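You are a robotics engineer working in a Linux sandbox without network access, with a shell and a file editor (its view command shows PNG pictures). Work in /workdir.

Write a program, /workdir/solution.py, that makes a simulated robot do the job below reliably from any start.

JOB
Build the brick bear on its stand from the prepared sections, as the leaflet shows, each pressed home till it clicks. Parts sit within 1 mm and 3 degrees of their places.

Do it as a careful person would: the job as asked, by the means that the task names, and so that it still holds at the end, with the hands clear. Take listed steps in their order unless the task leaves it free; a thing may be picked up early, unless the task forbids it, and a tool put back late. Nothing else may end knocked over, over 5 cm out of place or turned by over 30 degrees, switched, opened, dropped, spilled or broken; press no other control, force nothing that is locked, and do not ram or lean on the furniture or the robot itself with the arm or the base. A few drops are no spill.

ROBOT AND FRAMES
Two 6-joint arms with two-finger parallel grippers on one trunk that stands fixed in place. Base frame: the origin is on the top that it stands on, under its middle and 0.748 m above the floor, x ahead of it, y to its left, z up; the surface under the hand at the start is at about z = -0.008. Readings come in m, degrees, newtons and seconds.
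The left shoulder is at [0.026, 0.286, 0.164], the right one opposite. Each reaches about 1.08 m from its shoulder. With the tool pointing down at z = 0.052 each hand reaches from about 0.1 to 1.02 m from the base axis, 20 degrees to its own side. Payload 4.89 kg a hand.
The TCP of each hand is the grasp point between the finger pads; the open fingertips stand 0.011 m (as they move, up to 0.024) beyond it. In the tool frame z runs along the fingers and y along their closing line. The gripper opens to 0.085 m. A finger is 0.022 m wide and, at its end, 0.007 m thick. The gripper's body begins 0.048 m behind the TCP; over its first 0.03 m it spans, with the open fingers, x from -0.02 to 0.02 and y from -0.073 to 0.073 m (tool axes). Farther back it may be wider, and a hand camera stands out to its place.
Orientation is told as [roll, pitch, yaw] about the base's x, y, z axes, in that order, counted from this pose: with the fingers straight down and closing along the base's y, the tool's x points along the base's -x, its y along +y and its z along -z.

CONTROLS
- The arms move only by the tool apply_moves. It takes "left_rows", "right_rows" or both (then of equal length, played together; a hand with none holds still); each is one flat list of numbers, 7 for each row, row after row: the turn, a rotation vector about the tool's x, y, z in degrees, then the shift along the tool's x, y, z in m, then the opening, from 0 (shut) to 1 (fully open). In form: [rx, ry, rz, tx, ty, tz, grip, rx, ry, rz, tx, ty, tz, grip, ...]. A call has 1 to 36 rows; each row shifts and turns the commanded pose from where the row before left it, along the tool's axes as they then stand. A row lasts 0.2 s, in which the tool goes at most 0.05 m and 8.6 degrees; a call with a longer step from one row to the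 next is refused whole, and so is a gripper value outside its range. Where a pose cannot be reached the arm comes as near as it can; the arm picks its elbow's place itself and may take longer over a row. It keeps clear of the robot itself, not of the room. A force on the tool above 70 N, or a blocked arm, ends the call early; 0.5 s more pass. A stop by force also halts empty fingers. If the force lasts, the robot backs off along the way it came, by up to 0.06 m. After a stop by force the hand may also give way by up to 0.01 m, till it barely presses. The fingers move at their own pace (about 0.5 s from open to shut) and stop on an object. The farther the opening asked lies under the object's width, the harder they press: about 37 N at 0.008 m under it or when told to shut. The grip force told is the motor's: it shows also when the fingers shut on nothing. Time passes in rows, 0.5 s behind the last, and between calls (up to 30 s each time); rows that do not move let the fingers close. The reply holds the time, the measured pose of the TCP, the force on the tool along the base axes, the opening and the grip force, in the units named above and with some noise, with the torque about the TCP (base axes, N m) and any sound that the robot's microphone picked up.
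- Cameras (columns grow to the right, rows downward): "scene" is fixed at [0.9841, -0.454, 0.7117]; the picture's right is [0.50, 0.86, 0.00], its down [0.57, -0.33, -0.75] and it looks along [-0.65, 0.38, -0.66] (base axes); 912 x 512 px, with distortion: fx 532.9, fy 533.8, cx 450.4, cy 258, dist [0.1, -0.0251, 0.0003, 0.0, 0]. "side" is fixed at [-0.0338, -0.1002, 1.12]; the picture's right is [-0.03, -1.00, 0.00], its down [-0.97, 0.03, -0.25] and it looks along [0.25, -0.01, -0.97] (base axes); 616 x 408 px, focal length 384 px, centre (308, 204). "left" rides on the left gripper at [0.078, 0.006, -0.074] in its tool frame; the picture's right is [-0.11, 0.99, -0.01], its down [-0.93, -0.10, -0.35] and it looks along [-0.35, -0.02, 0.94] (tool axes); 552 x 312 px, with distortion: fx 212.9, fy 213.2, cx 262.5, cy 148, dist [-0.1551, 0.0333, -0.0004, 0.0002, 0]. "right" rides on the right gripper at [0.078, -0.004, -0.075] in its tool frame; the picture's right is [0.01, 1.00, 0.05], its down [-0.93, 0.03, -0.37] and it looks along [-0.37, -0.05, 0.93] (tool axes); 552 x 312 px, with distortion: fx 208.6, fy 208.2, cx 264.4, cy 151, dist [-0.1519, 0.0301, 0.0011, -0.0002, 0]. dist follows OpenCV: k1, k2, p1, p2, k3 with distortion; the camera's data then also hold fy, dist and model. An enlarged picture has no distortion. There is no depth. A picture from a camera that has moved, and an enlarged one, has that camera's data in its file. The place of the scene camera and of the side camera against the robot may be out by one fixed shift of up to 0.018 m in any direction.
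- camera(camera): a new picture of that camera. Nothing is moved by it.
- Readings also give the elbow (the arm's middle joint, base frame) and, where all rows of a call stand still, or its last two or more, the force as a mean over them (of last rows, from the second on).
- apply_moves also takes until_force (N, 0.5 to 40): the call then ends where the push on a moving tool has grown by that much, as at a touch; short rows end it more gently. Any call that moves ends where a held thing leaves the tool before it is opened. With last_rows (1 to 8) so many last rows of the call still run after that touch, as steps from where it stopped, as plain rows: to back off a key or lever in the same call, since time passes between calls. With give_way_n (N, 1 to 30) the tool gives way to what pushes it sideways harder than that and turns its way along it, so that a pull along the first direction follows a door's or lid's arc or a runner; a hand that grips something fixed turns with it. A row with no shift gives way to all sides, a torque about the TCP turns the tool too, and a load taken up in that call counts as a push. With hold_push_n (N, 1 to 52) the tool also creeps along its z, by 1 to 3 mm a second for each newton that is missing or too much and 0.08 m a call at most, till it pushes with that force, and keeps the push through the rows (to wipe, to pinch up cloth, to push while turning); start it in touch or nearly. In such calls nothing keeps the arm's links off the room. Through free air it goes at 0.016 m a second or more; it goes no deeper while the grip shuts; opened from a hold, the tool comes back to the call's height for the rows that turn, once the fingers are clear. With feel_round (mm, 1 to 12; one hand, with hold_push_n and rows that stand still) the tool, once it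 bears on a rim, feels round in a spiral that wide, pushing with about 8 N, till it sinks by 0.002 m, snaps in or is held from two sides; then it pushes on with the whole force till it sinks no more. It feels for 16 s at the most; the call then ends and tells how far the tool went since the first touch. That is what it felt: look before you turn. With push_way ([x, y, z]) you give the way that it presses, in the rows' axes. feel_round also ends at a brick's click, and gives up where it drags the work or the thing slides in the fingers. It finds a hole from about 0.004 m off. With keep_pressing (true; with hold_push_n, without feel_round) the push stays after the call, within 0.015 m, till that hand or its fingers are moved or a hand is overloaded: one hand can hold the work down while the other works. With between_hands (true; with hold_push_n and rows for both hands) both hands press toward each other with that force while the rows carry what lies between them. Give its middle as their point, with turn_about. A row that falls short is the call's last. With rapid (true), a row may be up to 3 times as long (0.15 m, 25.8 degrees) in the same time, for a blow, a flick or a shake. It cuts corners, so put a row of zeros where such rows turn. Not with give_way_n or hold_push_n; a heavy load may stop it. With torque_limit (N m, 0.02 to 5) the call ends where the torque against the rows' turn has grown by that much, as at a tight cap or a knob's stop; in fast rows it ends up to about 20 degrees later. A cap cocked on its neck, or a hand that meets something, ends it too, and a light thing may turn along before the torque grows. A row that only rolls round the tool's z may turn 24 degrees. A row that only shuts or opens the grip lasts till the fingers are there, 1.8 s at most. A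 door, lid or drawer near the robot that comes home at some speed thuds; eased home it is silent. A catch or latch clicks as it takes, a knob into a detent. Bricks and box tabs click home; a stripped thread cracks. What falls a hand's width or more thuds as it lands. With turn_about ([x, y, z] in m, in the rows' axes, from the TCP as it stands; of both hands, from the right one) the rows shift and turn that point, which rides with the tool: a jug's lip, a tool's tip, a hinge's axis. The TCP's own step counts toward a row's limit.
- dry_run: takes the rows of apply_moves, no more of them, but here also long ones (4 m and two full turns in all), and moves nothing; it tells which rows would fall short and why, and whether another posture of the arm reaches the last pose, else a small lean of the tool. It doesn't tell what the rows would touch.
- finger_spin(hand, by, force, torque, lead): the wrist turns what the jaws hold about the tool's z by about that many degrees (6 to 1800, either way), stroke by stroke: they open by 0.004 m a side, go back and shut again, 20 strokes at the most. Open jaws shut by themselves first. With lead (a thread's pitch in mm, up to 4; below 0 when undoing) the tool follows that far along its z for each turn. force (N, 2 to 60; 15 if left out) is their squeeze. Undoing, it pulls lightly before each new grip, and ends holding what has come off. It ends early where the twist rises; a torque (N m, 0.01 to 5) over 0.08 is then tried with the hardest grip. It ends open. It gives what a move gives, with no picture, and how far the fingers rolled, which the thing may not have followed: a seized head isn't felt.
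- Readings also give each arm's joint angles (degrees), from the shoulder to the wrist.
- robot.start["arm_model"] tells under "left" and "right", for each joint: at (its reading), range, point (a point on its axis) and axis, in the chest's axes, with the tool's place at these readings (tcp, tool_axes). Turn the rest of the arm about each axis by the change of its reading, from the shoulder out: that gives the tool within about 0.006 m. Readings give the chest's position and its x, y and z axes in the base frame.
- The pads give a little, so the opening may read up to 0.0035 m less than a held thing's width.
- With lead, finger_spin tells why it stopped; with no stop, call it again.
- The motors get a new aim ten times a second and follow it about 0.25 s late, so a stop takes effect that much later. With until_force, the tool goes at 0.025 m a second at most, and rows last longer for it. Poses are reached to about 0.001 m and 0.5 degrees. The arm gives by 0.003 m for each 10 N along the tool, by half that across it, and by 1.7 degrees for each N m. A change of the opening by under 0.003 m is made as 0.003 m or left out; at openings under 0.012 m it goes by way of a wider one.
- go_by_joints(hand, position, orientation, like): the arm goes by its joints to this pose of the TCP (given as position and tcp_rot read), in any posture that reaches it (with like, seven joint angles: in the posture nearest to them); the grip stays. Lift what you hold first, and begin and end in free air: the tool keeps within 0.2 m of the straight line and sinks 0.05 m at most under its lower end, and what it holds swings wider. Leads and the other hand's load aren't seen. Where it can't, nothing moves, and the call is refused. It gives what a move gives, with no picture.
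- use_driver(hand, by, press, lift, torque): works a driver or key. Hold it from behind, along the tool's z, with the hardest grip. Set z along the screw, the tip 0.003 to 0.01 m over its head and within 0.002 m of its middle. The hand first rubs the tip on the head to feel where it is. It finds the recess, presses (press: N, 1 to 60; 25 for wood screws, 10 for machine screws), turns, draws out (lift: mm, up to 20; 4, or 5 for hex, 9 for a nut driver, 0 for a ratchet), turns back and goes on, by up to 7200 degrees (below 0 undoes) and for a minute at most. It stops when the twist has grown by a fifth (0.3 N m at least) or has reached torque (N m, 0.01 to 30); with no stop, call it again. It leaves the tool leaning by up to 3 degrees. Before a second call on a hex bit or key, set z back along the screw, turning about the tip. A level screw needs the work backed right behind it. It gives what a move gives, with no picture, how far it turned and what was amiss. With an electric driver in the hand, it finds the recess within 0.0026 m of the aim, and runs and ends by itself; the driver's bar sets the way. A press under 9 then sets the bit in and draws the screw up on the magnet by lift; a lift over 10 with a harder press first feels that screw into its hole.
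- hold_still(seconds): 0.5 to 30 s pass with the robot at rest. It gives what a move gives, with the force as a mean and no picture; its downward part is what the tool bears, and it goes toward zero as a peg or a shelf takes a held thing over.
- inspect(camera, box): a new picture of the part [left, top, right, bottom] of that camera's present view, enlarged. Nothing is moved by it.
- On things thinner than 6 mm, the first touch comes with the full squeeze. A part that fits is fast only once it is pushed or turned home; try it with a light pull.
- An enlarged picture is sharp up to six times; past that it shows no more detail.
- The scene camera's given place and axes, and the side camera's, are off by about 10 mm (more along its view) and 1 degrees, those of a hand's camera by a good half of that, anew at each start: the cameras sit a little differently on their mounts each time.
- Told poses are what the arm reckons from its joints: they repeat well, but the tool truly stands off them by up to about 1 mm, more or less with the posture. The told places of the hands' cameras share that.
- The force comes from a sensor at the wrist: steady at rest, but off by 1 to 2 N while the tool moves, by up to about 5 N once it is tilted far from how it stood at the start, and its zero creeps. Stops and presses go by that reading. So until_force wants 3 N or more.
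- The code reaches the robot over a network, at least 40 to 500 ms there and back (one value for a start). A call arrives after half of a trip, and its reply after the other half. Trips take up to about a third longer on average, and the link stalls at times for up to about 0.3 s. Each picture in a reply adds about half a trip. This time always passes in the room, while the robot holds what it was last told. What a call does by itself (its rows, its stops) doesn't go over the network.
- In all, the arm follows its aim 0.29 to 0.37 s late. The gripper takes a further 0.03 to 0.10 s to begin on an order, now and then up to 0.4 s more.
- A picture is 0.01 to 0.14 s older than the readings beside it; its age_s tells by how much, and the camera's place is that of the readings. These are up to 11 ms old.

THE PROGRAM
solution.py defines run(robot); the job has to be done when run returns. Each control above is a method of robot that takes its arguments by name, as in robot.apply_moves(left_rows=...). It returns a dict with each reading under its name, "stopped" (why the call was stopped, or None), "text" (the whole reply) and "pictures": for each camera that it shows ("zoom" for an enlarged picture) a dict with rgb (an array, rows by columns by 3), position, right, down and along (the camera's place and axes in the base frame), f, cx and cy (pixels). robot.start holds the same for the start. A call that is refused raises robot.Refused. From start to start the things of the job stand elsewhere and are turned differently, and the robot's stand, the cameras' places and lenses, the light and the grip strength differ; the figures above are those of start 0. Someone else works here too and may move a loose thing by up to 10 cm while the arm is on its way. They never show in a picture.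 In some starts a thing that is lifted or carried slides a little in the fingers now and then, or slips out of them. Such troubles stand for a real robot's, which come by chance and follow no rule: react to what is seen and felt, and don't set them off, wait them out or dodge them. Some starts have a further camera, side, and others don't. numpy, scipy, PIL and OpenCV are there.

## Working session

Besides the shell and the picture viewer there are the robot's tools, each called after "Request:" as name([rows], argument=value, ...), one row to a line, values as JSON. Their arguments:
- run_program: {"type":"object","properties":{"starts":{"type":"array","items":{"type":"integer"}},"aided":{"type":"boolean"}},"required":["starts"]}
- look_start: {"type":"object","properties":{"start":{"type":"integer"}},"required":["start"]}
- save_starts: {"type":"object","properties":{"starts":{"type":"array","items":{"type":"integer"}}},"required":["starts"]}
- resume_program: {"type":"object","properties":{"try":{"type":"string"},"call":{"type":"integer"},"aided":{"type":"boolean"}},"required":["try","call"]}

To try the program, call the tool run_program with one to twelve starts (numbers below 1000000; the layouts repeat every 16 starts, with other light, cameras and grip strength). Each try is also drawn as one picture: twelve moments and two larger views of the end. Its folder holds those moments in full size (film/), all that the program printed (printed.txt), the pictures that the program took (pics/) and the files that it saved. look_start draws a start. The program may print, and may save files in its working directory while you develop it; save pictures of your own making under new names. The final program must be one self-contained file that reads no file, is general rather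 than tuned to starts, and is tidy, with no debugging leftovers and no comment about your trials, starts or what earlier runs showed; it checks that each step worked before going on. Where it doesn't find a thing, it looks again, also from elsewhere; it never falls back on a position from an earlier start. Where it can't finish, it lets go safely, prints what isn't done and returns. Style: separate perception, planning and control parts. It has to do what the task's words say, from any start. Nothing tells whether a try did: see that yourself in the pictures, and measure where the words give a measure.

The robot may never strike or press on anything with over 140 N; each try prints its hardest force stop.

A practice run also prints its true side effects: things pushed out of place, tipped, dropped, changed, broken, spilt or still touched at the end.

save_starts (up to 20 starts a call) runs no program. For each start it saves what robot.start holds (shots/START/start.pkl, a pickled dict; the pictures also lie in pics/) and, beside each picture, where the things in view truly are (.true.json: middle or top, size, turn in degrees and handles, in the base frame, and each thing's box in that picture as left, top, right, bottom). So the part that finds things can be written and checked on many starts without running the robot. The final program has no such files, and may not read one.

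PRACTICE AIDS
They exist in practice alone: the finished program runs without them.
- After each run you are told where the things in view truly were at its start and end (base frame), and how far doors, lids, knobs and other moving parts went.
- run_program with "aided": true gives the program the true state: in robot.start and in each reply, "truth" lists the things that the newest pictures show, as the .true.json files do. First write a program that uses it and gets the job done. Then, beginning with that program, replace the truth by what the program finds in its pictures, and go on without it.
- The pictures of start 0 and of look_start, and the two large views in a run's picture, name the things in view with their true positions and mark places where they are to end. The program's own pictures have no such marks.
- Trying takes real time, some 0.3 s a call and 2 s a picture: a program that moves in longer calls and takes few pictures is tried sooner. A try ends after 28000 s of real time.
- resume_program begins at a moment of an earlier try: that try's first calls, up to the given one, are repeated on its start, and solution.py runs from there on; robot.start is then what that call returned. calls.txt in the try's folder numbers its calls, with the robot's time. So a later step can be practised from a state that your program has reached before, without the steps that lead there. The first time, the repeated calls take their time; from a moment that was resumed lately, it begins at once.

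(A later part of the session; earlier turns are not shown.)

```bash
cd /workdir && cut -c1-200 runs/024_start0/log.txt
```

```text
4 park right
14 SCAN ('left', ([420.0, 150.2, 339.9], 180.0, 179.8))
14 leaflet [[0.477, -0.22, 0.0], [0.488, 0.168, 0.0]]
14 id 0 [425.0, 245.0, 0.0] 10 False ('chest piece', ([429.3, 259.1, -12.4], -110.2, 0.1), '0.92 3.08')
14 id 1 [420.0, 58.0, 0.0] 10 False ('head', ([414.8, 56.7, -8.0], -104.6, 0.8), '0.72 3.05')
14 id 2 [295.0, -7.0, 0.0] 10 False ('boot', ([292.8, 0.8, -10.7], 31.8, 0.7), '0.71 2.76')
14 id 3 [203.0, -325.0, 0.0] 10 False ('scarf', ([194.0, -338.9, -8.0], -161.7, 0.5), '0.76 2.06')
14 id 4 [262.0, -315.0, 0.0] 10 False ('leg', ([263.9, -301.0, -5.1], 42.8, 0.6), '0.81 3.31')
14 id 5 [415.0, -180.0, 0.0] 10 False ('arm', ([418.9, -177.6, -7.9], -148.2, 0.4), '0.77 2.50')
14 id 6 [213.0, -135.0, 0.0] 10 False ('bear', ([258.8, -111.6, -8.1], -90.6, 1.0), '0.81 2.62')
14 id 7 [168.0, -200.0, 0.0] 10 False ('arm', ([165.1, -191.4, -2.2], -94.8, 0.4), '0.82 1.18')
14 id 8 [293.0, -247.0, 0.0] 10 False ('ear', ([292.3, -244.2, -8.8], 50.4, 0.5), '0.82 2.77')
14 id 9 [502.0, -362.0, 0.0] 10 False ('hip piece', ([528.1, -388.9, -5.1], 131.0, 0.5), '0.73 2.48')
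14 id 10 [250.0, 48.0, 0.0] 10 False ('ear', ([249.6, 49.1, -7.3], 119.6, 0.1), '0.88 2.52')
35 SCAN ('left', ([220.3, -100.3, 340.4], 0.0, 179.8))
35 id 11 [113.0, 578.0, 0.0] 10 False None
35 id 12 [140.0, 275.0, 0.0] 10 False ('boot', ([138.4, 273.6, -10.3], -129.0, 0.8), '0.63 2.76')
35 id 13 [80.0, -257.0, 0.0] 10 False ('hat', ([67.9, -261.0, -12.3], 54.7, 0.6), '0.51 2.35')
35 id 14 [95.0, 0.0, 0.0] 10 False ('leg', ([94.7, -0.1, -7.1], 30.8, 0.5), '0.80 3.31')
35 id 15 [-15.0, 13.0, 0.0] 10 False None
35 id 16 [390.0, 268.0, 0.0] 10 False ('chest piece', ([418.8, 267.5, -9.0], -110.4, 0.7), '0.91 3.15')
59 ! left stopped in row 25 (left hand): the force on the tool changed by as much as was asked; the commanded pose now lies on the row's line, as far along as the tool got None [0.7 0. 1.1]
65 id 17 [260.0, -113.0, -8.0] 1 False ('bear', ([253.3, -112.3, -9.0], -90.7, 0.3), '0.91 2.13')
72 id 18 [255.0, -111.0, -8.0] 1 False ('bear', ([248.8, -107.1, -10.0], -90.7, 0.6), '0.84 1.97')
78 id 19 [261.0, -115.0, -8.0] 1 False ('bear', ([254.1, -110.9, -9.6], -90.6, 0.5), '0.92 1.39')
84 id 20 [261.0, -108.0, -8.0] 1 False ('bear', ([255.3, -104.1, -10.2], -90.8, 1.1), '0.86 1.43')
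84 GAUGE [-0.96 -1.79 -3.05 0.34 0.43 0.27] level -0.0080 [0.91 0.84 0.92 0.86] ('bear', np.float64(0.85), ([252.7, -107.6, -8.0], -90.8, 0.1))
84 park left
84 dry left_rows 36 left hand would fall short: row 17, 18, 19, 20, 21, 22, 23, 24, 25, 26, 27, 28, 29, 30, 31, 32, 33, 34, 35, 36 (row 17: the arm can't take that pose from this posture; short by 0.0
98 dry right_rows 35 right hand would fall short: row 10, 11, 12, 13, 14, 15, 16, 17, 18, 19, 20, 21, 22, 23, 24, 25, 26, 27, 28, 29, 30, 31, 32, 33, 34, 35 (row 10: joint 1 at its end (1 is at the sh
98 dry right_rows 34 right hand would fall short: row 9, 10, 11, 12, 13, 14, 15, 16, 17, 18, 19, 20, 21, 22, 23, 24, 25, 26, 27, 28, 29, 30, 31, 32, 33, 34 (row 9: joint 1 at its end (1 is at the shou
120 ! right stopped in row 19 (right hand): the force on the tool changed by as much as was asked; the commanded pose now lies on the row's line, as far along as the tool got None [0.3 0.3 0.6]
126 id 21 [254.0, -106.0, -8.0] 1 False ('bear', ([248.9, -118.4, -3.2], -91.6, 0.4), '0.91 1.90')
133 id 22 [253.0, -111.0, -8.0] 1 False ('bear', ([246.3, -98.0, -3.3], -91.6, 0.2), '0.90 1.32')
139 id 23 [256.0, -105.0, -8.0] 1 False ('bear', ([248.0, -117.2, -3.9], -91.6, 0.5), '0.87 1.43')
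145 id 24 [249.0, -106.0, -8.0] 1 False ('bear', ([263.8, -106.0, -4.3], -91.7, 0.6), '0.85 2.12')
145 GAUGE [4.05 7.78 7.5 0.06 0.42 0.38] level -0.0081 [0.91 0.9 0.87 0.85] ('bear', np.float64(0.86), ([252.8, -107.2, -8.1], -91.8, 0.1))
145 park right
145 dry right_rows 36 right hand would fall short: row 12, 13, 14, 15, 16, 17, 18, 19, 20, 21, 22, 23, 24, 25, 26, 27, 28, 29, 30, 31, 32, 33, 34, 35, 36 (row 12: the arm can't take that pose from thi
159 dry left_rows 28 left hand would fall short: row 8, 9, 10, 11, 12, 13, 14, 15, 16, 17, 18, 19, 20, 21, 22, 23, 24, 25, 26, 27, 28 (row 8: joint 1 at its end (1 is at the shoulder); short by 0.041 
159 dry left_rows 29 left hand would fall short: row 7, 8, 9, 10, 11, 12, 13, 14, 15, 16, 17, 18, 19, 20, 21, 22, 23, 24, 25, 26, 27, 28, 29 (row 7: joint 1 at its end (1 is at the shoulder); short by
159 dry left_rows 29 left hand would fall short: row 10, 11, 12, 13, 14, 15, 16, 17, 18, 19, 20, 21, 22, 23, 24, 25, 26, 27, 28, 29 (row 10: joint 1 at its end (1 is at the shoulder); short by 0.02 m 
159 part head ([409.9, 59.6, -8.1], -104.7, 0.0)
159 dry left_rows 29 left hand would fall short: row 8, 9, 10, 11, 12, 13, 14, 15, 16, 17, 18, 19, 20, 21, 22, 23, 24, 25, 26, 27, 28, 29 (row 8: joint 1 at its end (1 is at the shoulder); short by 0.
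159 dry left_rows 28 left hand would fall short: row 6, 7, 8, 9, 10, 11, 12, 13, 14, 15, 16, 17, 18, 19, 20, 21, 22, 23, 24, 25, 26, 27, 28 (row 6: joint 1 at its end (1 is at the shoulder); short by 
159 dry left_rows 30 left hand would fall short: row 9, 10, 11, 12, 13, 14, 15, 16, 17, 18, 19, 20, 21, 22, 23, 24, 25, 26, 27, 28, 29, 30 (row 9: joint 1 at its end (1 is at the shoulder); short by 0
159 part boot ([287.8, 4.7, -8.1], 31.7, 0.0)
159 dry left_rows 29 left hand would fall short: row 7, 8, 9, 10, 11, 12, 13, 14, 15, 16, 17, 18, 19, 20, 21, 22, 23, 24, 25, 26, 27, 28, 29 (row 7: joint 1 at its end (1 is at the shoulder); short by
159 dry left_rows 31 left hand would fall short: row 8, 9, 10, 11, 12, 13, 14, 15, 16, 17, 18, 19, 20, 21, 22, 23, 24, 25, 26, 27, 28, 29, 30, 31 (row 8: joint 1 at its end (1 is at the shoulder); sho
159 dry left_rows 27 left hand would fall short: row 6, 7, 8, 9, 10, 11, 12, 13, 14, 15, 16, 17, 18, 19, 20, 21, 22, 23, 24, 25, 26, 27 (row 6: joint 1 at its end (1 is at the shoulder); short by 0.02
159 dry left_rows 26 left hand would fall short: row 23, 24, 25, 26 (row 23: the arm would meet the other arm; short by 0.035 m and 4.0 degrees; no clear posture reaches the last pose from here; it do
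159 dry right_rows 33 right hand would fall short: row 11, 12, 13, 14, 15, 16, 17, 18, 19, 20, 21, 22, 23, 24, 25, 26, 27, 28, 29, 30, 31, 32, 33 (row 11: joint 1 at its end (1 is at the shoulder); sh
159 dry right_rows 29 right hand would fall short: row 10, 11, 12, 13, 14, 15, 16, 17, 18, 19, 20, 21, 22, 23, 24, 25, 26, 27, 28, 29 (row 10: joint 1 at its end (1 is at the shoulder); short by 0.034
159 part scarf ([188.8, -333.6, -8.1], -161.8, 0.0) AWKWARD
159 dry left_rows 30 left hand would fall short: row 8, 9, 10, 11, 12, 13, 14, 15, 16, 17, 18, 19, 20, 21, 22, 23, 24, 25, 26, 27, 28, 29, 30 (row 8: joint 1 at its end (1 is at the shoulder); short b
159 dry left_rows 29 left hand would fall short: row 7, 8, 9, 10, 11, 12, 13, 14, 15, 16, 17, 18, 19, 20, 21, 22, 23, 24, 25, 26, 27, 28, 29 (row 7: joint 1 at its end (1 is at the shoulder); short by
159 dry left_rows 26 left hand would fall short: row 6, 7, 8, 9, 10, 11, 12, 13, 14, 15, 16, 17, 18, 19, 20, 21, 22, 23, 24, 25, 26 (row 6: joint 1 at its end (1 is at the shoulder); short by 0.028 m 
159 part leg ([258.0, -299.0, -8.1], 42.7, 0.0)
159 dry left_rows 29 left hand would fall short: row 8, 9, 10, 11, 12, 13, 14, 15, 16, 17, 18, 19, 20, 21, 22, 23, 24, 25, 26, 27, 28, 29 (row 8: joint 1 at its end (1 is at the shoulder); short by 0.
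159 dry left_rows 28 left hand would fall short: row 7, 8, 9, 10, 11, 12, 13, 14, 15, 16, 17, 18, 19, 20, 21, 22, 23, 24, 25, 26, 27, 28 (row 7: joint 1 at its end (1 is at the shoulder); short by 0.0
159 dry right_rows 30 right hand would fall short: row 10, 11, 12, 13, 14, 15, 16, 17, 18, 19, 20, 21, 22, 23, 24, 25, 26, 27, 28, 29, 30 (row 10: joint 1 at its end (1 is at the shoulder); short by 0
159 dry right_rows 27 right hand would fall short: row 11, 12, 13, 14, 15, 16, 17, 18, 19, 20, 21, 22, 23, 24, 25, 26, 27 (row 11: joint 1 at its end (1 is at the shoulder); short by 0.034 m and 39.0 
159 part arm ([413.3, -173.6, -8.1], -148.3, 0.0) AWKWARD
159 dry left_rows 29 left hand would fall short: row 8, 9, 10, 11, 12, 13, 14, 15, 16, 17, 18, 19, 20, 21, 22, 23, 24, 25, 26, 27, 28, 29 (row 8: joint 1 at its end (1 is at the shoulder); short by 0.
159 dry left_rows 28 left hand would fall short: row 7, 8, 9, 10, 11, 12, 13, 14, 15, 16, 17, 18, 19, 20, 21, 22, 23, 24, 25, 26, 27, 28 (row 7: joint 1 at its end (1 is at the shoulder); short by 0.0
159 dry left_rows 31 left hand would fall short: row 7, 8, 9, 10, 11, 12, 13, 14, 15, 16, 17, 18, 19, 20, 21, 22, 23, 24, 25, 26, 27, 28, 29, 30, 31 (row 7: joint 1 at its end (1 is at the shoulder); 
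159 part arm ([157.2, -192.6, -8.1], -94.9, 0.0)
159 dry left_rows 29 left hand would fall short: row 8, 9, 10, 11, 12, 13, 14, 15, 16, 17, 18, 19, 20, 21, 22, 23, 24, 25, 26, 27, 28, 29 (row 8: joint 1 at its end (1 is at the shoulder); short by 0.
159 dry left_rows 28 left hand would fall short: row 7, 8, 9, 10, 11, 12, 13, 14, 15, 16, 17, 18, 19, 20, 21, 22, 23, 24, 25, 26, 27, 28 (row 7: joint 1 at its end (1 is at the shoulder); short by 0.0
159 dry left_rows 28 left hand would fall short: row 7, 8, 9, 10, 11, 12, 13, 14, 15, 16, 17, 18, 19, 20, 21, 22, 23, 24, 25, 26, 27, 28 (row 7: joint 1 at its end (1 is at the shoulder); short by 0.0
159 part ear ([286.9, -239.0, -8.1], 50.3, 0.0)
159 dry left_rows 29 left hand would fall short: row 8, 9, 10, 11, 12, 13, 14, 15, 16, 17, 18, 19, 20, 21, 22, 23, 24, 25, 26, 27, 28, 29 (row 8: joint 1 at its end (1 is at the shoulder); short by 0.
159 dry left_rows 30 left hand would fall short: row 7, 8, 9, 10, 11, 12, 13, 14, 15, 16, 17, 18, 19, 20, 21, 22, 23, 24, 25, 26, 27, 28, 29, 30 (row 7: joint 1 at its end (1 is at the shoulder); shor
159 dry right_rows 31 right hand would fall short: row 10, 11, 12, 13, 14, 15, 16, 17, 18, 19, 20, 21, 22, 23, 24, 25, 26, 27, 28, 29, 30, 31 (row 10: joint 1 at its end (1 is at the shoulder); short 
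159 dry right_rows 33 right hand would fall short: row 11, 12, 13, 14, 15, 16, 17, 18, 19, 20, 21, 22, 23, 24, 25, 26, 27, 28, 29, 30, 31, 32, 33 (row 11: joint 1 at its end (1 is at the shoulder); sh
159 part hip piece ([521.9, -384.9, -8.1], 130.9, 0.0)
159 dry left_rows 29 left hand would fall short: row 8, 9, 10, 11, 12, 13, 14, 15, 16, 17, 18, 19, 20, 21, 22, 23, 24, 25, 26, 27, 28, 29 (row 8: joint 1 at its end (1 is at the shoulder); short by 0.
159 dry left_rows 28 left hand would fall short: row 7, 8, 9, 10, 11, 12, 13, 14, 15, 16, 17, 18, 19, 20, 21, 22, 23, 24, 25, 26, 27, 28 (row 7: joint 1 at its end (1 is at the shoulder); short by 0.0
159 dry left_rows 35 left hand would fall short: row 11, 12, 13, 14, 15, 16, 17, 18, 19, 20, 21, 22, 23, 24, 25, 26, 27, 28, 29, 30, 31, 32, 33, 34, 35 (row 11: joint 1 at its end (1 is at the shoulde
159 part ear ([243.9, 51.9, -8.1], 119.5, 0.0)
159 dry left_rows 29 left hand would fall short: row 8, 9, 10, 11, 12, 13, 14, 15, 16, 17, 18, 19, 20, 21, 22, 23, 24, 25, 26, 27, 28, 29 (row 8: joint 1 at its end (1 is at the shoulder); short by 0.
159 dry left_rows 28 left hand would fall short: row 6, 7, 8, 9, 10, 11, 12, 13, 14, 15, 16, 17, 18, 19, 20, 21, 22, 23, 24, 25, 26, 27, 28 (row 6: joint 1 at its end (1 is at the shoulder); short by 
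159 dry right_rows 33 right hand would fall short: row 11, 12, 13, 14, 15, 16, 17, 18, 19, 20, 21, 22, 23, 24, 25, 26, 27, 28, 29, 30, 31, 32, 33 (row 11: joint 1 at its end (1 is at the shoulder); sh
159 dry right_rows 31 right hand would fall short: row 11, 12, 13, 14, 15, 16, 17, 18, 19, 20, 21, 22, 23, 24, 25, 26, 27, 28, 29, 30, 31 (row 11: joint 1 at its end (1 is at the shoulder); short by 0
159 dry right_rows 28 right hand would fall short: row 7, 8, 9, 10, 11, 12, 13, 14, 15, 16, 17, 18, 19, 20, 21, 22, 23, 24, 25, 26, 27, 28 (row 7: joint 1 at its end (1 is at the shoulder); short by 0
159 part boot ([145.6, 266.8, -8.1], -129.1, 0.0)
159 dry left_rows 28 left hand would fall short: row 8, 9, 10, 11, 12, 13, 14, 15, 16, 17, 18, 19, 20, 21, 22, 23, 24, 25, 26, 27, 28 (row 8: joint 1 at its end (1 is at the shoulder); short by 0.032 
159 dry left_rows 28 left hand would fall short: row 7, 8, 9, 10, 11, 12, 13, 14, 15, 16, 17, 18, 19, 20, 21, 22, 23, 24, 25, 26, 27, 28 (row 7: joint 1 at its end (1 is at the shoulder); short by 0.0
159 dry left_rows 29 left hand would fall short: row 6, 7, 8, 9, 10, 11, 12, 13, 14, 15, 16, 17, 18, 19, 20, 21, 22, 23, 24, 25, 26, 27, 28, 29 (row 6: joint 1 at its end (1 is at the shoulder); short
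159 dry left_rows 35 left hand would fall short: row 35 (row 35: the arm would meet the robot's body; short by 0.026 m and 0.0 degrees; no clear posture reaches the last pose from here; it does with t
159 dry left_rows 29 left hand would fall short: row 6, 7, 8, 9, 10, 11, 12, 13, 14, 15, 16, 17, 18, 19, 20, 21, 22, 23, 24, 25, 26, 27, 28, 29 (row 6: joint 1 at its end (1 is at the shoulder); short
159 dry left_rows 35 left hand would fall short: row 35 (row 35: the arm would meet the robot's body; short by 0.026 m and 0.0 degrees; no clear posture reaches the last pose from here; it does with t
159 dry left_rows 23 left hand would fall short: row 5, 6, 7, 8, 9, 10, 11, 12, 13, 14, 15, 16, 17, 18, 19, 20, 21, 22, 23 (row 5: joint 1 at its end (1 is at the shoulder); short by 0.023 m and 2.0 d
159 part hat ([73.5, -263.2, -8.1], 54.6, 0.0)
159 dry left_rows 30 left hand would fall short: row 8, 9, 10, 11, 12, 13, 14, 15, 16, 17, 18, 19, 20, 21, 22, 23, 24, 25, 26, 27, 28, 29, 30 (row 8: joint 1 at its end (1 is at the shoulder); short b
159 dry left_rows 29 left hand would fall short: row 7, 8, 9, 10, 11, 12, 13, 14, 15, 16, 17, 18, 19, 20, 21, 22, 23, 24, 25, 26, 27, 28, 29 (row 7: joint 1 at its end (1 is at the shoulder); short by
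159 dry left_rows 35 left hand would fall short: row 10, 11, 12, 13, 14, 15, 16, 17, 18, 19, 20, 21, 22, 23, 24, 25, 26, 27, 28, 29, 30, 31, 32, 33, 34, 35 (row 10: joint 1 at its end (1 is at the sho
159 part leg ([99.2, -2.7, -8.1], 30.7, 0.0)
159 dry left_rows 29 left hand would fall short: row 8, 9, 10, 11, 12, 13, 14, 15, 16, 17, 18, 19, 20, 21, 22, 23, 24, 25, 26, 27, 28, 29 (row 8: joint 1 at its end (1 is at the shoulder); short by 0.
159 dry left_rows 29 left hand would fall short: row 7, 8, 9, 10, 11, 12, 13, 14, 15, 16, 17, 18, 19, 20, 21, 22, 23, 24, 25, 26, 27, 28, 29 (row 7: joint 1 at its end (1 is at the shoulder); short by
159 dry left_rows 28 left hand would fall short: row 17, 18, 19, 20, 21, 22, 23, 24, 25, 26, 27, 28 (row 17: the arm would meet the robot's body; short by 0.034 m and 22.0 degrees; another posture of 
159 part chest piece ([423.9, 262.6, -8.1], -110.5, 0.0)
159 dry left_rows 27 left hand would fall short: row 6, 7, 8, 9, 10, 11, 12, 13, 14, 15, 16, 17, 18, 19, 20, 21, 22, 23, 24, 25, 26, 27 (row 6: joint 1 at its end (1 is at the shoulder); short by 0.02
159 dry left_rows 26 left hand would fall short: row 23, 24, 25, 26 (row 23: the arm would meet the other arm; short by 0.035 m and 4.0 degrees; no clear posture reaches the last pose from here; it do
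< truncated lines 105-149 >
..., 23, 24, 25, 26, 27, 28, 29 (row 8: joint 1 at its end (1 is at the shoulder); short by 0.
159 dry left_rows 28 left hand would fall short: row 7, 8, 9, 10, 11, 12, 13, 14, 15, 16, 17, 18, 19, 20, 21, 22, 23, 24, 25, 26, 27, 28 (row 7: joint 1 at its end (1 is at the shoulder); short by 0.0
159 dry right_rows 30 right hand would fall short: row 10, 11, 12, 13, 14, 15, 16, 17, 18, 19, 20, 21, 22, 23, 24, 25, 26, 27, 28, 29, 30 (row 10: joint 1 at its end (1 is at the shoulder); short by 0
159 dry right_rows 27 right hand would fall short: row 11, 12, 13, 14, 15, 16, 17, 18, 19, 20, 21, 22, 23, 24, 25, 26, 27 (row 11: joint 1 at its end (1 is at the shoulder); short by 0.034 m and 39.0 
159 seatable second arm [('left', 2), ('right', 2)]
159 dry left_rows 28 left hand would fall short: row 8, 9, 10, 11, 12, 13, 14, 15, 16, 17, 18, 19, 20, 21, 22, 23, 24, 25, 26, 27, 28 (row 8: joint 1 at its end (1 is at the shoulder); short by 0.041 
159 dry left_rows 29 left hand would fall short: row 7, 8, 9, 10, 11, 12, 13, 14, 15, 16, 17, 18, 19, 20, 21, 22, 23, 24, 25, 26, 27, 28, 29 (row 7: joint 1 at its end (1 is at the shoulder); short by
159 dry right_rows 31 right hand would fall short: row 10, 11, 12, 13, 14, 15, 16, 17, 18, 19, 20, 21, 22, 23, 24, 25, 26, 27, 28, 29, 30, 31 (row 10: joint 1 at its end (1 is at the shoulder); short 
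159 dry right_rows 32 right hand would fall short: row 11, 12, 13, 14, 15, 16, 17, 18, 19, 20, 21, 22, 23, 24, 25, 26, 27, 28, 29, 30, 31, 32 (row 11: joint 1 at its end (1 is at the shoulder); short 
159 seatable head [('left', 2), ('right', 2)]
159 dry left_rows 29 left hand would fall short: row 7, 8, 9, 10, 11, 12, 13, 14, 15, 16, 17, 18, 19, 20, 21, 22, 23, 24, 25, 26, 27, 28, 29 (row 7: joint 1 at its end (1 is at the shoulder); short by
159 dry left_rows 30 left hand would fall short: row 8, 9, 10, 11, 12, 13, 14, 15, 16, 17, 18, 19, 20, 21, 22, 23, 24, 25, 26, 27, 28, 29, 30 (row 8: joint 1 at its end (1 is at the shoulder); short b
159 dry right_rows 35 right hand would fall short: row 12, 13, 14, 15, 16, 17, 18, 19, 20, 21, 22, 23, 24, 25, 26, 27, 28, 29, 30, 31, 32, 33, 34, 35 (row 12: joint 1 at its end (1 is at the shoulder)
159 dry right_rows 34 right hand would fall short: row 10, 11, 12, 13, 14, 15, 16, 17, 18, 19, 20, 21, 22, 23, 24, 25, 26, 27, 28, 29, 30, 31, 32, 33, 34 (row 10: joint 1 at its end (1 is at the shoul
159 seatable first ear [('left', 2), ('right', 2)]
159 dry left_rows 29 left hand would fall short: row 8, 9, 10, 11, 12, 13, 14, 15, 16, 17, 18, 19, 20, 21, 22, 23, 24, 25, 26, 27, 28, 29 (row 8: joint 1 at its end (1 is at the shoulder); short by 0.
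159 dry left_rows 28 left hand would fall short: row 7, 8, 9, 10, 11, 12, 13, 14, 15, 16, 17, 18, 19, 20, 21, 22, 23, 24, 25, 26, 27, 28 (row 7: joint 1 at its end (1 is at the shoulder); short by 0.0
159 dry right_rows 30 right hand would fall short: row 10, 11, 12, 13, 14, 15, 16, 17, 18, 19, 20, 21, 22, 23, 24, 25, 26, 27, 28, 29, 30 (row 10: joint 1 at its end (1 is at the shoulder); short by 0
159 dry right_rows 28 right hand would fall short: row 10, 11, 12, 13, 14, 15, 16, 17, 18, 19, 20, 21, 22, 23, 24, 25, 26, 27, 28 (row 10: joint 1 at its end (1 is at the shoulder); short by 0.004 m a
159 seatable second ear [('left', 2), ('right', 2)]
159 dry left_rows 28 left hand would fall short: row 8, 9, 10, 11, 12, 13, 14, 15, 16, 17, 18, 19, 20, 21, 22, 23, 24, 25, 26, 27, 28 (row 8: joint 1 at its end (1 is at the shoulder); short by 0.032 
159 dry left_rows 28 left hand would fall short: row 7, 8, 9, 10, 11, 12, 13, 14, 15, 16, 17, 18, 19, 20, 21, 22, 23, 24, 25, 26, 27, 28 (row 7: joint 1 at its end (1 is at the shoulder); short by 0.0
159 dry right_rows 31 right hand would fall short: row 10, 11, 12, 13, 14, 15, 16, 17, 18, 19, 20, 21, 22, 23, 24, 25, 26, 27, 28, 29, 30, 31 (row 10: joint 1 at its end (1 is at the shoulder); short 
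159 dry right_rows 32 right hand would fall short: row 11, 12, 13, 14, 15, 16, 17, 18, 19, 20, 21, 22, 23, 24, 25, 26, 27, 28, 29, 30, 31, 32 (row 11: joint 1 at its end (1 is at the shoulder); short 
159 seatable hat [('left', 2), ('right', 2)]
159 dry left_rows 28 left hand would fall short: row 8, 9, 10, 11, 12, 13, 14, 15, 16, 17, 18, 19, 20, 21, 22, 23, 24, 25, 26, 27, 28 (row 8: joint 1 at its end (1 is at the shoulder); short by 0.041 
159 dry left_rows 29 left hand would fall short: row 7, 8, 9, 10, 11, 12, 13, 14, 15, 16, 17, 18, 19, 20, 21, 22, 23, 24, 25, 26, 27, 28, 29 (row 7: joint 1 at its end (1 is at the shoulder); short by
159 dry left_rows 29 left hand would fall short: row 10, 11, 12, 13, 14, 15, 16, 17, 18, 19, 20, 21, 22, 23, 24, 25, 26, 27, 28, 29 (row 10: joint 1 at its end (1 is at the shoulder); short by 0.02 m 
159 part head ([409.9, 59.6, -8.0], -104.7, 0.0)
159 dry left_rows 29 left hand would fall short: row 8, 9, 10, 11, 12, 13, 14, 15, 16, 17, 18, 19, 20, 21, 22, 23, 24, 25, 26, 27, 28, 29 (row 8: joint 1 at its end (1 is at the shoulder); short by 0.
159 dry left_rows 28 left hand would fall short: row 6, 7, 8, 9, 10, 11, 12, 13, 14, 15, 16, 17, 18, 19, 20, 21, 22, 23, 24, 25, 26, 27, 28 (row 6: joint 1 at its end (1 is at the shoulder); short by 
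159 dry left_rows 30 left hand would fall short: row 9, 10, 11, 12, 13, 14, 15, 16, 17, 18, 19, 20, 21, 22, 23, 24, 25, 26, 27, 28, 29, 30 (row 9: joint 1 at its end (1 is at the shoulder); short by 0
159 part boot ([287.8, 4.7, -8.0], 31.7, 0.0)
159 dry left_rows 29 left hand would fall short: row 7, 8, 9, 10, 11, 12, 13, 14, 15, 16, 17, 18, 19, 20, 21, 22, 23, 24, 25, 26, 27, 28, 29 (row 7: joint 1 at its end (1 is at the shoulder); short by
159 dry left_rows 31 left hand would fall short: row 8, 9, 10, 11, 12, 13, 14, 15, 16, 17, 18, 19, 20, 21, 22, 23, 24, 25, 26, 27, 28, 29, 30, 31 (row 8: joint 1 at its end (1 is at the shoulder); sho
159 dry left_rows 27 left hand would fall short: row 6, 7, 8, 9, 10, 11, 12, 13, 14, 15, 16, 17, 18, 19, 20, 21, 22, 23, 24, 25, 26, 27 (row 6: joint 1 at its end (1 is at the shoulder); short by 0.02
159 dry left_rows 26 left hand would fall short: row 23, 24, 25, 26 (row 23: the arm would meet the other arm; short by 0.035 m and 4.0 degrees; no clear posture reaches the last pose from here; it do
159 dry right_rows 33 right hand would fall short: row 11, 12, 13, 14, 15, 16, 17, 18, 19, 20, 21, 22, 23, 24, 25, 26, 27, 28, 29, 30, 31, 32, 33 (row 11: joint 1 at its end (1 is at the shoulder); sh
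159 dry right_rows 29 right hand would fall short: row 10, 11, 12, 13, 14, 15, 16, 17, 18, 19, 20, 21, 22, 23, 24, 25, 26, 27, 28, 29 (row 10: joint 1 at its end (1 is at the shoulder); short by 0.034
159 part scarf ([188.8, -333.6, -8.0], -161.8, 0.0) AWKWARD
159 dry left_rows 30 left hand would fall short: row 8, 9, 10, 11, 12, 13, 14, 15, 16, 17, 18, 19, 20, 21, 22, 23, 24, 25, 26, 27, 28, 29, 30 (row 8: joint 1 at its end (1 is at the shoulder); short b
159 dry left_rows 29 left hand would fall short: row 7, 8, 9, 10, 11, 12, 13, 14, 15, 16, 17, 18, 19, 20, 21, 22, 23, 24, 25, 26, 27, 28, 29 (row 7: joint 1 at its end (1 is at the shoulder); short by
159 dry left_rows 26 left hand would fall short: row 6, 7, 8, 9, 10, 11, 12, 13, 14, 15, 16, 17, 18, 19, 20, 21, 22, 23, 24, 25, 26 (row 6: joint 1 at its end (1 is at the shoulder); short by 0.028 m 
159 part leg ([258.0, -299.0, -8.0], 42.7, 0.0)
159 dry left_rows 29 left hand would fall short: row 8, 9, 10, 11, 12, 13, 14, 15, 16, 17, 18, 19, 20, 21, 22, 23, 24, 25, 26, 27, 28, 29 (row 8: joint 1 at its end (1 is at the shoulder); short by 0.
159 dry left_rows 28 left hand would fall short: row 7, 8, 9, 10, 11, 12, 13, 14, 15, 16, 17, 18, 19, 20, 21, 22, 23, 24, 25, 26, 27, 28 (row 7: joint 1 at its end (1 is at the shoulder); short by 0.0
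159 dry right_rows 30 right hand would fall short: row 10, 11, 12, 13, 14, 15, 16, 17, 18, 19, 20, 21, 22, 23, 24, 25, 26, 27, 28, 29, 30 (row 10: joint 1 at its end (1 is at the shoulder); short by 0
159 dry right_rows 27 right hand would fall short: row 11, 12, 13, 14, 15, 16, 17, 18, 19, 20, 21, 22, 23, 24, 25, 26, 27 (row 11: joint 1 at its end (1 is at the shoulder); short by 0.034 m and 39.0 
159 part arm ([413.3, -173.6, -8.0], -148.3, 0.0) AWKWARD
159 dry left_rows 29 left hand would fall short: row 8, 9, 10, 11, 12, 13, 14, 15, 16, 17, 18, 19, 20, 21, 22, 23, 24, 25, 26, 27, 28, 29 (row 8: joint 1 at its end (1 is at the shoulder); short by 0.
159 dry left_rows 28 left hand would fall short: row 7, 8, 9, 10, 11, 12, 13, 14, 15, 16, 17, 18, 19, 20, 21, 22, 23, 24, 25, 26, 27, 28 (row 7: joint 1 at its end (1 is at the shoulder); short by 0.0
159 dry left_rows 31 left hand would fall short: row 7, 8, 9, 10, 11, 12, 13, 14, 15, 16, 17, 18, 19, 20, 21, 22, 23, 24, 25, 26, 27, 28, 29, 30, 31 (row 7: joint 1 at its end (1 is at the shoulder); 
159 part arm ([157.2, -192.6, -8.0], -94.9, 0.0)
159 dry left_rows 29 left hand would fall short: row 8, 9, 10, 11, 12, 13, 14, 15, 16, 17, 18, 19, 20, 21, 22, 23, 24, 25, 26, 27, 28, 29 (row 8: joint 1 at its end (1 is at the shoulder); short by 0.
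159 dry left_rows 28 left hand would fall short: row 7, 8, 9, 10, 11, 12, 13, 14, 15, 16, 17, 18, 19, 20, 21, 22, 23, 24, 25, 26, 27, 28 (row 7: joint 1 at its end (1 is at the shoulder); short by 0.0
159 dry left_rows 28 left hand would fall short: row 7, 8, 9, 10, 11, 12, 13, 14, 15, 16, 17, 18, 19, 20, 21, 22, 23, 24, 25, 26, 27, 28 (row 7: joint 1 at its end (1 is at the shoulder); short by 0.0
159 part ear ([286.9, -239.0, -8.0], 50.3, 0.0)
159 dry left_rows 29 left hand would fall short: row 8, 9, 10, 11, 12, 13, 14, 15, 16, 17, 18, 19, 20, 21, 22, 23, 24, 25, 26, 27, 28, 29 (row 8: joint 1 at its end (1 is at the shoulder); short by 0.
159 dry left_rows 30 left hand would fall short: row 7, 8, 9, 10, 11, 12, 13, 14, 15, 16, 17, 18, 19, 20, 21, 22, 23, 24, 25, 26, 27, 28, 29, 30 (row 7: joint 1 at its end (1 is at the shoulder); shor
159 dry right_rows 31 right hand would fall short: row 10, 11, 12, 13, 14, 15, 16, 17, 18, 19, 20, 21, 22, 23, 24, 25, 26, 27, 28, 29, 30, 31 (row 10: joint 1 at its end (1 is at the shoulder); short 
159 dry right_rows 33 right hand would fall short: row 11, 12, 13, 14, 15, 16, 17, 18, 19, 20, 21, 22, 23, 24, 25, 26, 27, 28, 29, 30, 31, 32, 33 (row 11: joint 1 at its end (1 is at the shoulder); sh
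159 part hip piece ([521.9, -384.9, -8.0], 130.9, 0.0)
159 dry left_rows 29 left hand would fall short: row 8, 9, 10, 11, 12, 13, 14, 15, 16, 17, 18, 19, 20, 21, 22, 23, 24, 25, 26, 27, 28, 29 (row 8: joint 1 at its end (1 is at the shoulder); short by 0.
159 dry left_rows 28 left hand would fall short: row 7, 8, 9, 10, 11, 12, 13, 14, 15, 16, 17, 18, 19, 20, 21, 22, 23, 24, 25, 26, 27, 28 (row 7: joint 1 at its end (1 is at the shoulder); short by 0.0
159 dry left_rows 35 left hand would fall short: row 11, 12, 13, 14, 15, 16, 17, 18, 19, 20, 21, 22, 23, 24, 25, 26, 27, 28, 29, 30, 31, 32, 33, 34, 35 (row 11: joint 1 at its end (1 is at the shoulde
159 part ear ([243.9, 51.9, -8.0], 119.5, 0.0)
159 dry left_rows 29 left hand would fall short: row 8, 9, 10, 11, 12, 13, 14, 15, 16, 17, 18, 19, 20, 21, 22, 23, 24, 25, 26, 27, 28, 29 (row 8: joint 1 at its end (1 is at the shoulder); short by 0.
159 dry left_rows 28 left hand would fall short: row 6, 7, 8, 9, 10, 11, 12, 13, 14, 15, 16, 17, 18, 19, 20, 21, 22, 23, 24, 25, 26, 27, 28 (row 6: joint 1 at its end (1 is at the shoulder); short by 
159 dry right_rows 33 right hand would fall short: row 11, 12, 13, 14, 15, 16, 17, 18, 19, 20, 21, 22, 23, 24, 25, 26, 27, 28, 29, 30, 31, 32, 33 (row 11: joint 1 at its end (1 is at the shoulder); sh
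159 dry right_rows 31 right hand would fall short: row 11, 12, 13, 14, 15, 16, 17, 18, 19, 20, 21, 22, 23, 24, 25, 26, 27, 28, 29, 30, 31 (row 11: joint 1 at its end (1 is at the shoulder); short by 0
159 dry right_rows 28 right hand would fall short: row 7, 8, 9, 10, 11, 12, 13, 14, 15, 16, 17, 18, 19, 20, 21, 22, 23, 24, 25, 26, 27, 28 (row 7: joint 1 at its end (1 is at the shoulder); short by 0
159 part boot ([145.6, 266.8, -8.0], -129.1, 0.0)
159 dry left_rows 28 left hand would fall short: row 8, 9, 10, 11, 12, 13, 14, 15, 16, 17, 18, 19, 20, 21, 22, 23, 24, 25, 26, 27, 28 (row 8: joint 1 at its end (1 is at the shoulder); short by 0.032 
159 dry left_rows 28 left hand would fall short: row 7, 8, 9, 10, 11, 12, 13, 14, 15, 16, 17, 18, 19, 20, 21, 22, 23, 24, 25, 26, 27, 28 (row 7: joint 1 at its end (1 is at the shoulder); short by 0.0
159 dry left_rows 29 left hand would fall short: row 6, 7, 8, 9, 10, 11, 12, 13, 14, 15, 16, 17, 18, 19, 20, 21, 22, 23, 24, 25, 26, 27, 28, 29 (row 6: joint 1 at its end (1 is at the shoulder); short
159 dry left_rows 35 left hand would fall short: row 35 (row 35: the arm would meet the robot's body; short by 0.026 m and 0.0 degrees; no clear posture reaches the last pose from here; it does with t
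159 dry left_rows 29 left hand would fall short: row 6, 7, 8, 9, 10, 11, 12, 13, 14, 15, 16, 17, 18, 19, 20, 21, 22, 23, 24, 25, 26, 27, 28, 29 (row 6: joint 1 at its end (1 is at the shoulder); short
159 dry left_rows 35 left hand would fall short: row 35 (row 35: the arm would meet the robot's body; short by 0.026 m and 0.0 degrees; no clear posture reaches the last pose from here; it does with t
159 dry left_rows 23 left hand would fall short: row 5, 6, 7, 8, 9, 10, 11, 12, 13, 14, 15, 16, 17, 18, 19, 20, 21, 22, 23 (row 5: joint 1 at its end (1 is at the shoulder); short by 0.023 m and 2.0 d
159 part hat ([73.5, -263.2, -8.0], 54.6, 0.0)
159 dry left_rows 30 left hand would fall short: row 8, 9, 10, 11, 12, 13, 14, 15, 16, 17, 18, 19, 20, 21, 22, 23, 24, 25, 26, 27, 28, 29, 30 (row 8: joint 1 at its end (1 is at the shoulder); short b
159 dry left_rows 29 left hand would fall short: row 7, 8, 9, 10, 11, 12, 13, 14, 15, 16, 17, 18, 19, 20, 21, 22, 23, 24, 25, 26, 27, 28, 29 (row 7: joint 1 at its end (1 is at the shoulder); short by
159 dry left_rows 35 left hand would fall short: row 10, 11, 12, 13, 14, 15, 16, 17, 18, 19, 20, 21, 22, 23, 24, 25, 26, 27, 28, 29, 30, 31, 32, 33, 34, 35 (row 10: joint 1 at its end (1 is at the sho
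159 part leg ([99.2, -2.7, -8.0], 30.7, 0.0)
159 dry left_rows 29 left hand would fall short: row 8, 9, 10, 11, 12, 13, 14, 15, 16, 17, 18, 19, 20, 21, 22, 23, 24, 25, 26, 27, 28, 29 (row 8: joint 1 at its end (1 is at the shoulder); short by 0.
159 dry left_rows 29 left hand would fall short: row 7, 8, 9, 10, 11, 12, 13, 14, 15, 16, 17, 18, 19, 20, 21, 22, 23, 24, 25, 26, 27, 28, 29 (row 7: joint 1 at its end (1 is at the shoulder); short by
159 dry left_rows 28 left hand would fall short: row 17, 18, 19, 20, 21, 22, 23, 24, 25, 26, 27, 28 (row 17: the arm would meet the robot's body; short by 0.034 m and 22.0 degrees; another posture of 
159 part chest piece ([423.9, 262.6, -8.0], -110.5, 0.0)
159 cpu 45.839157043
```

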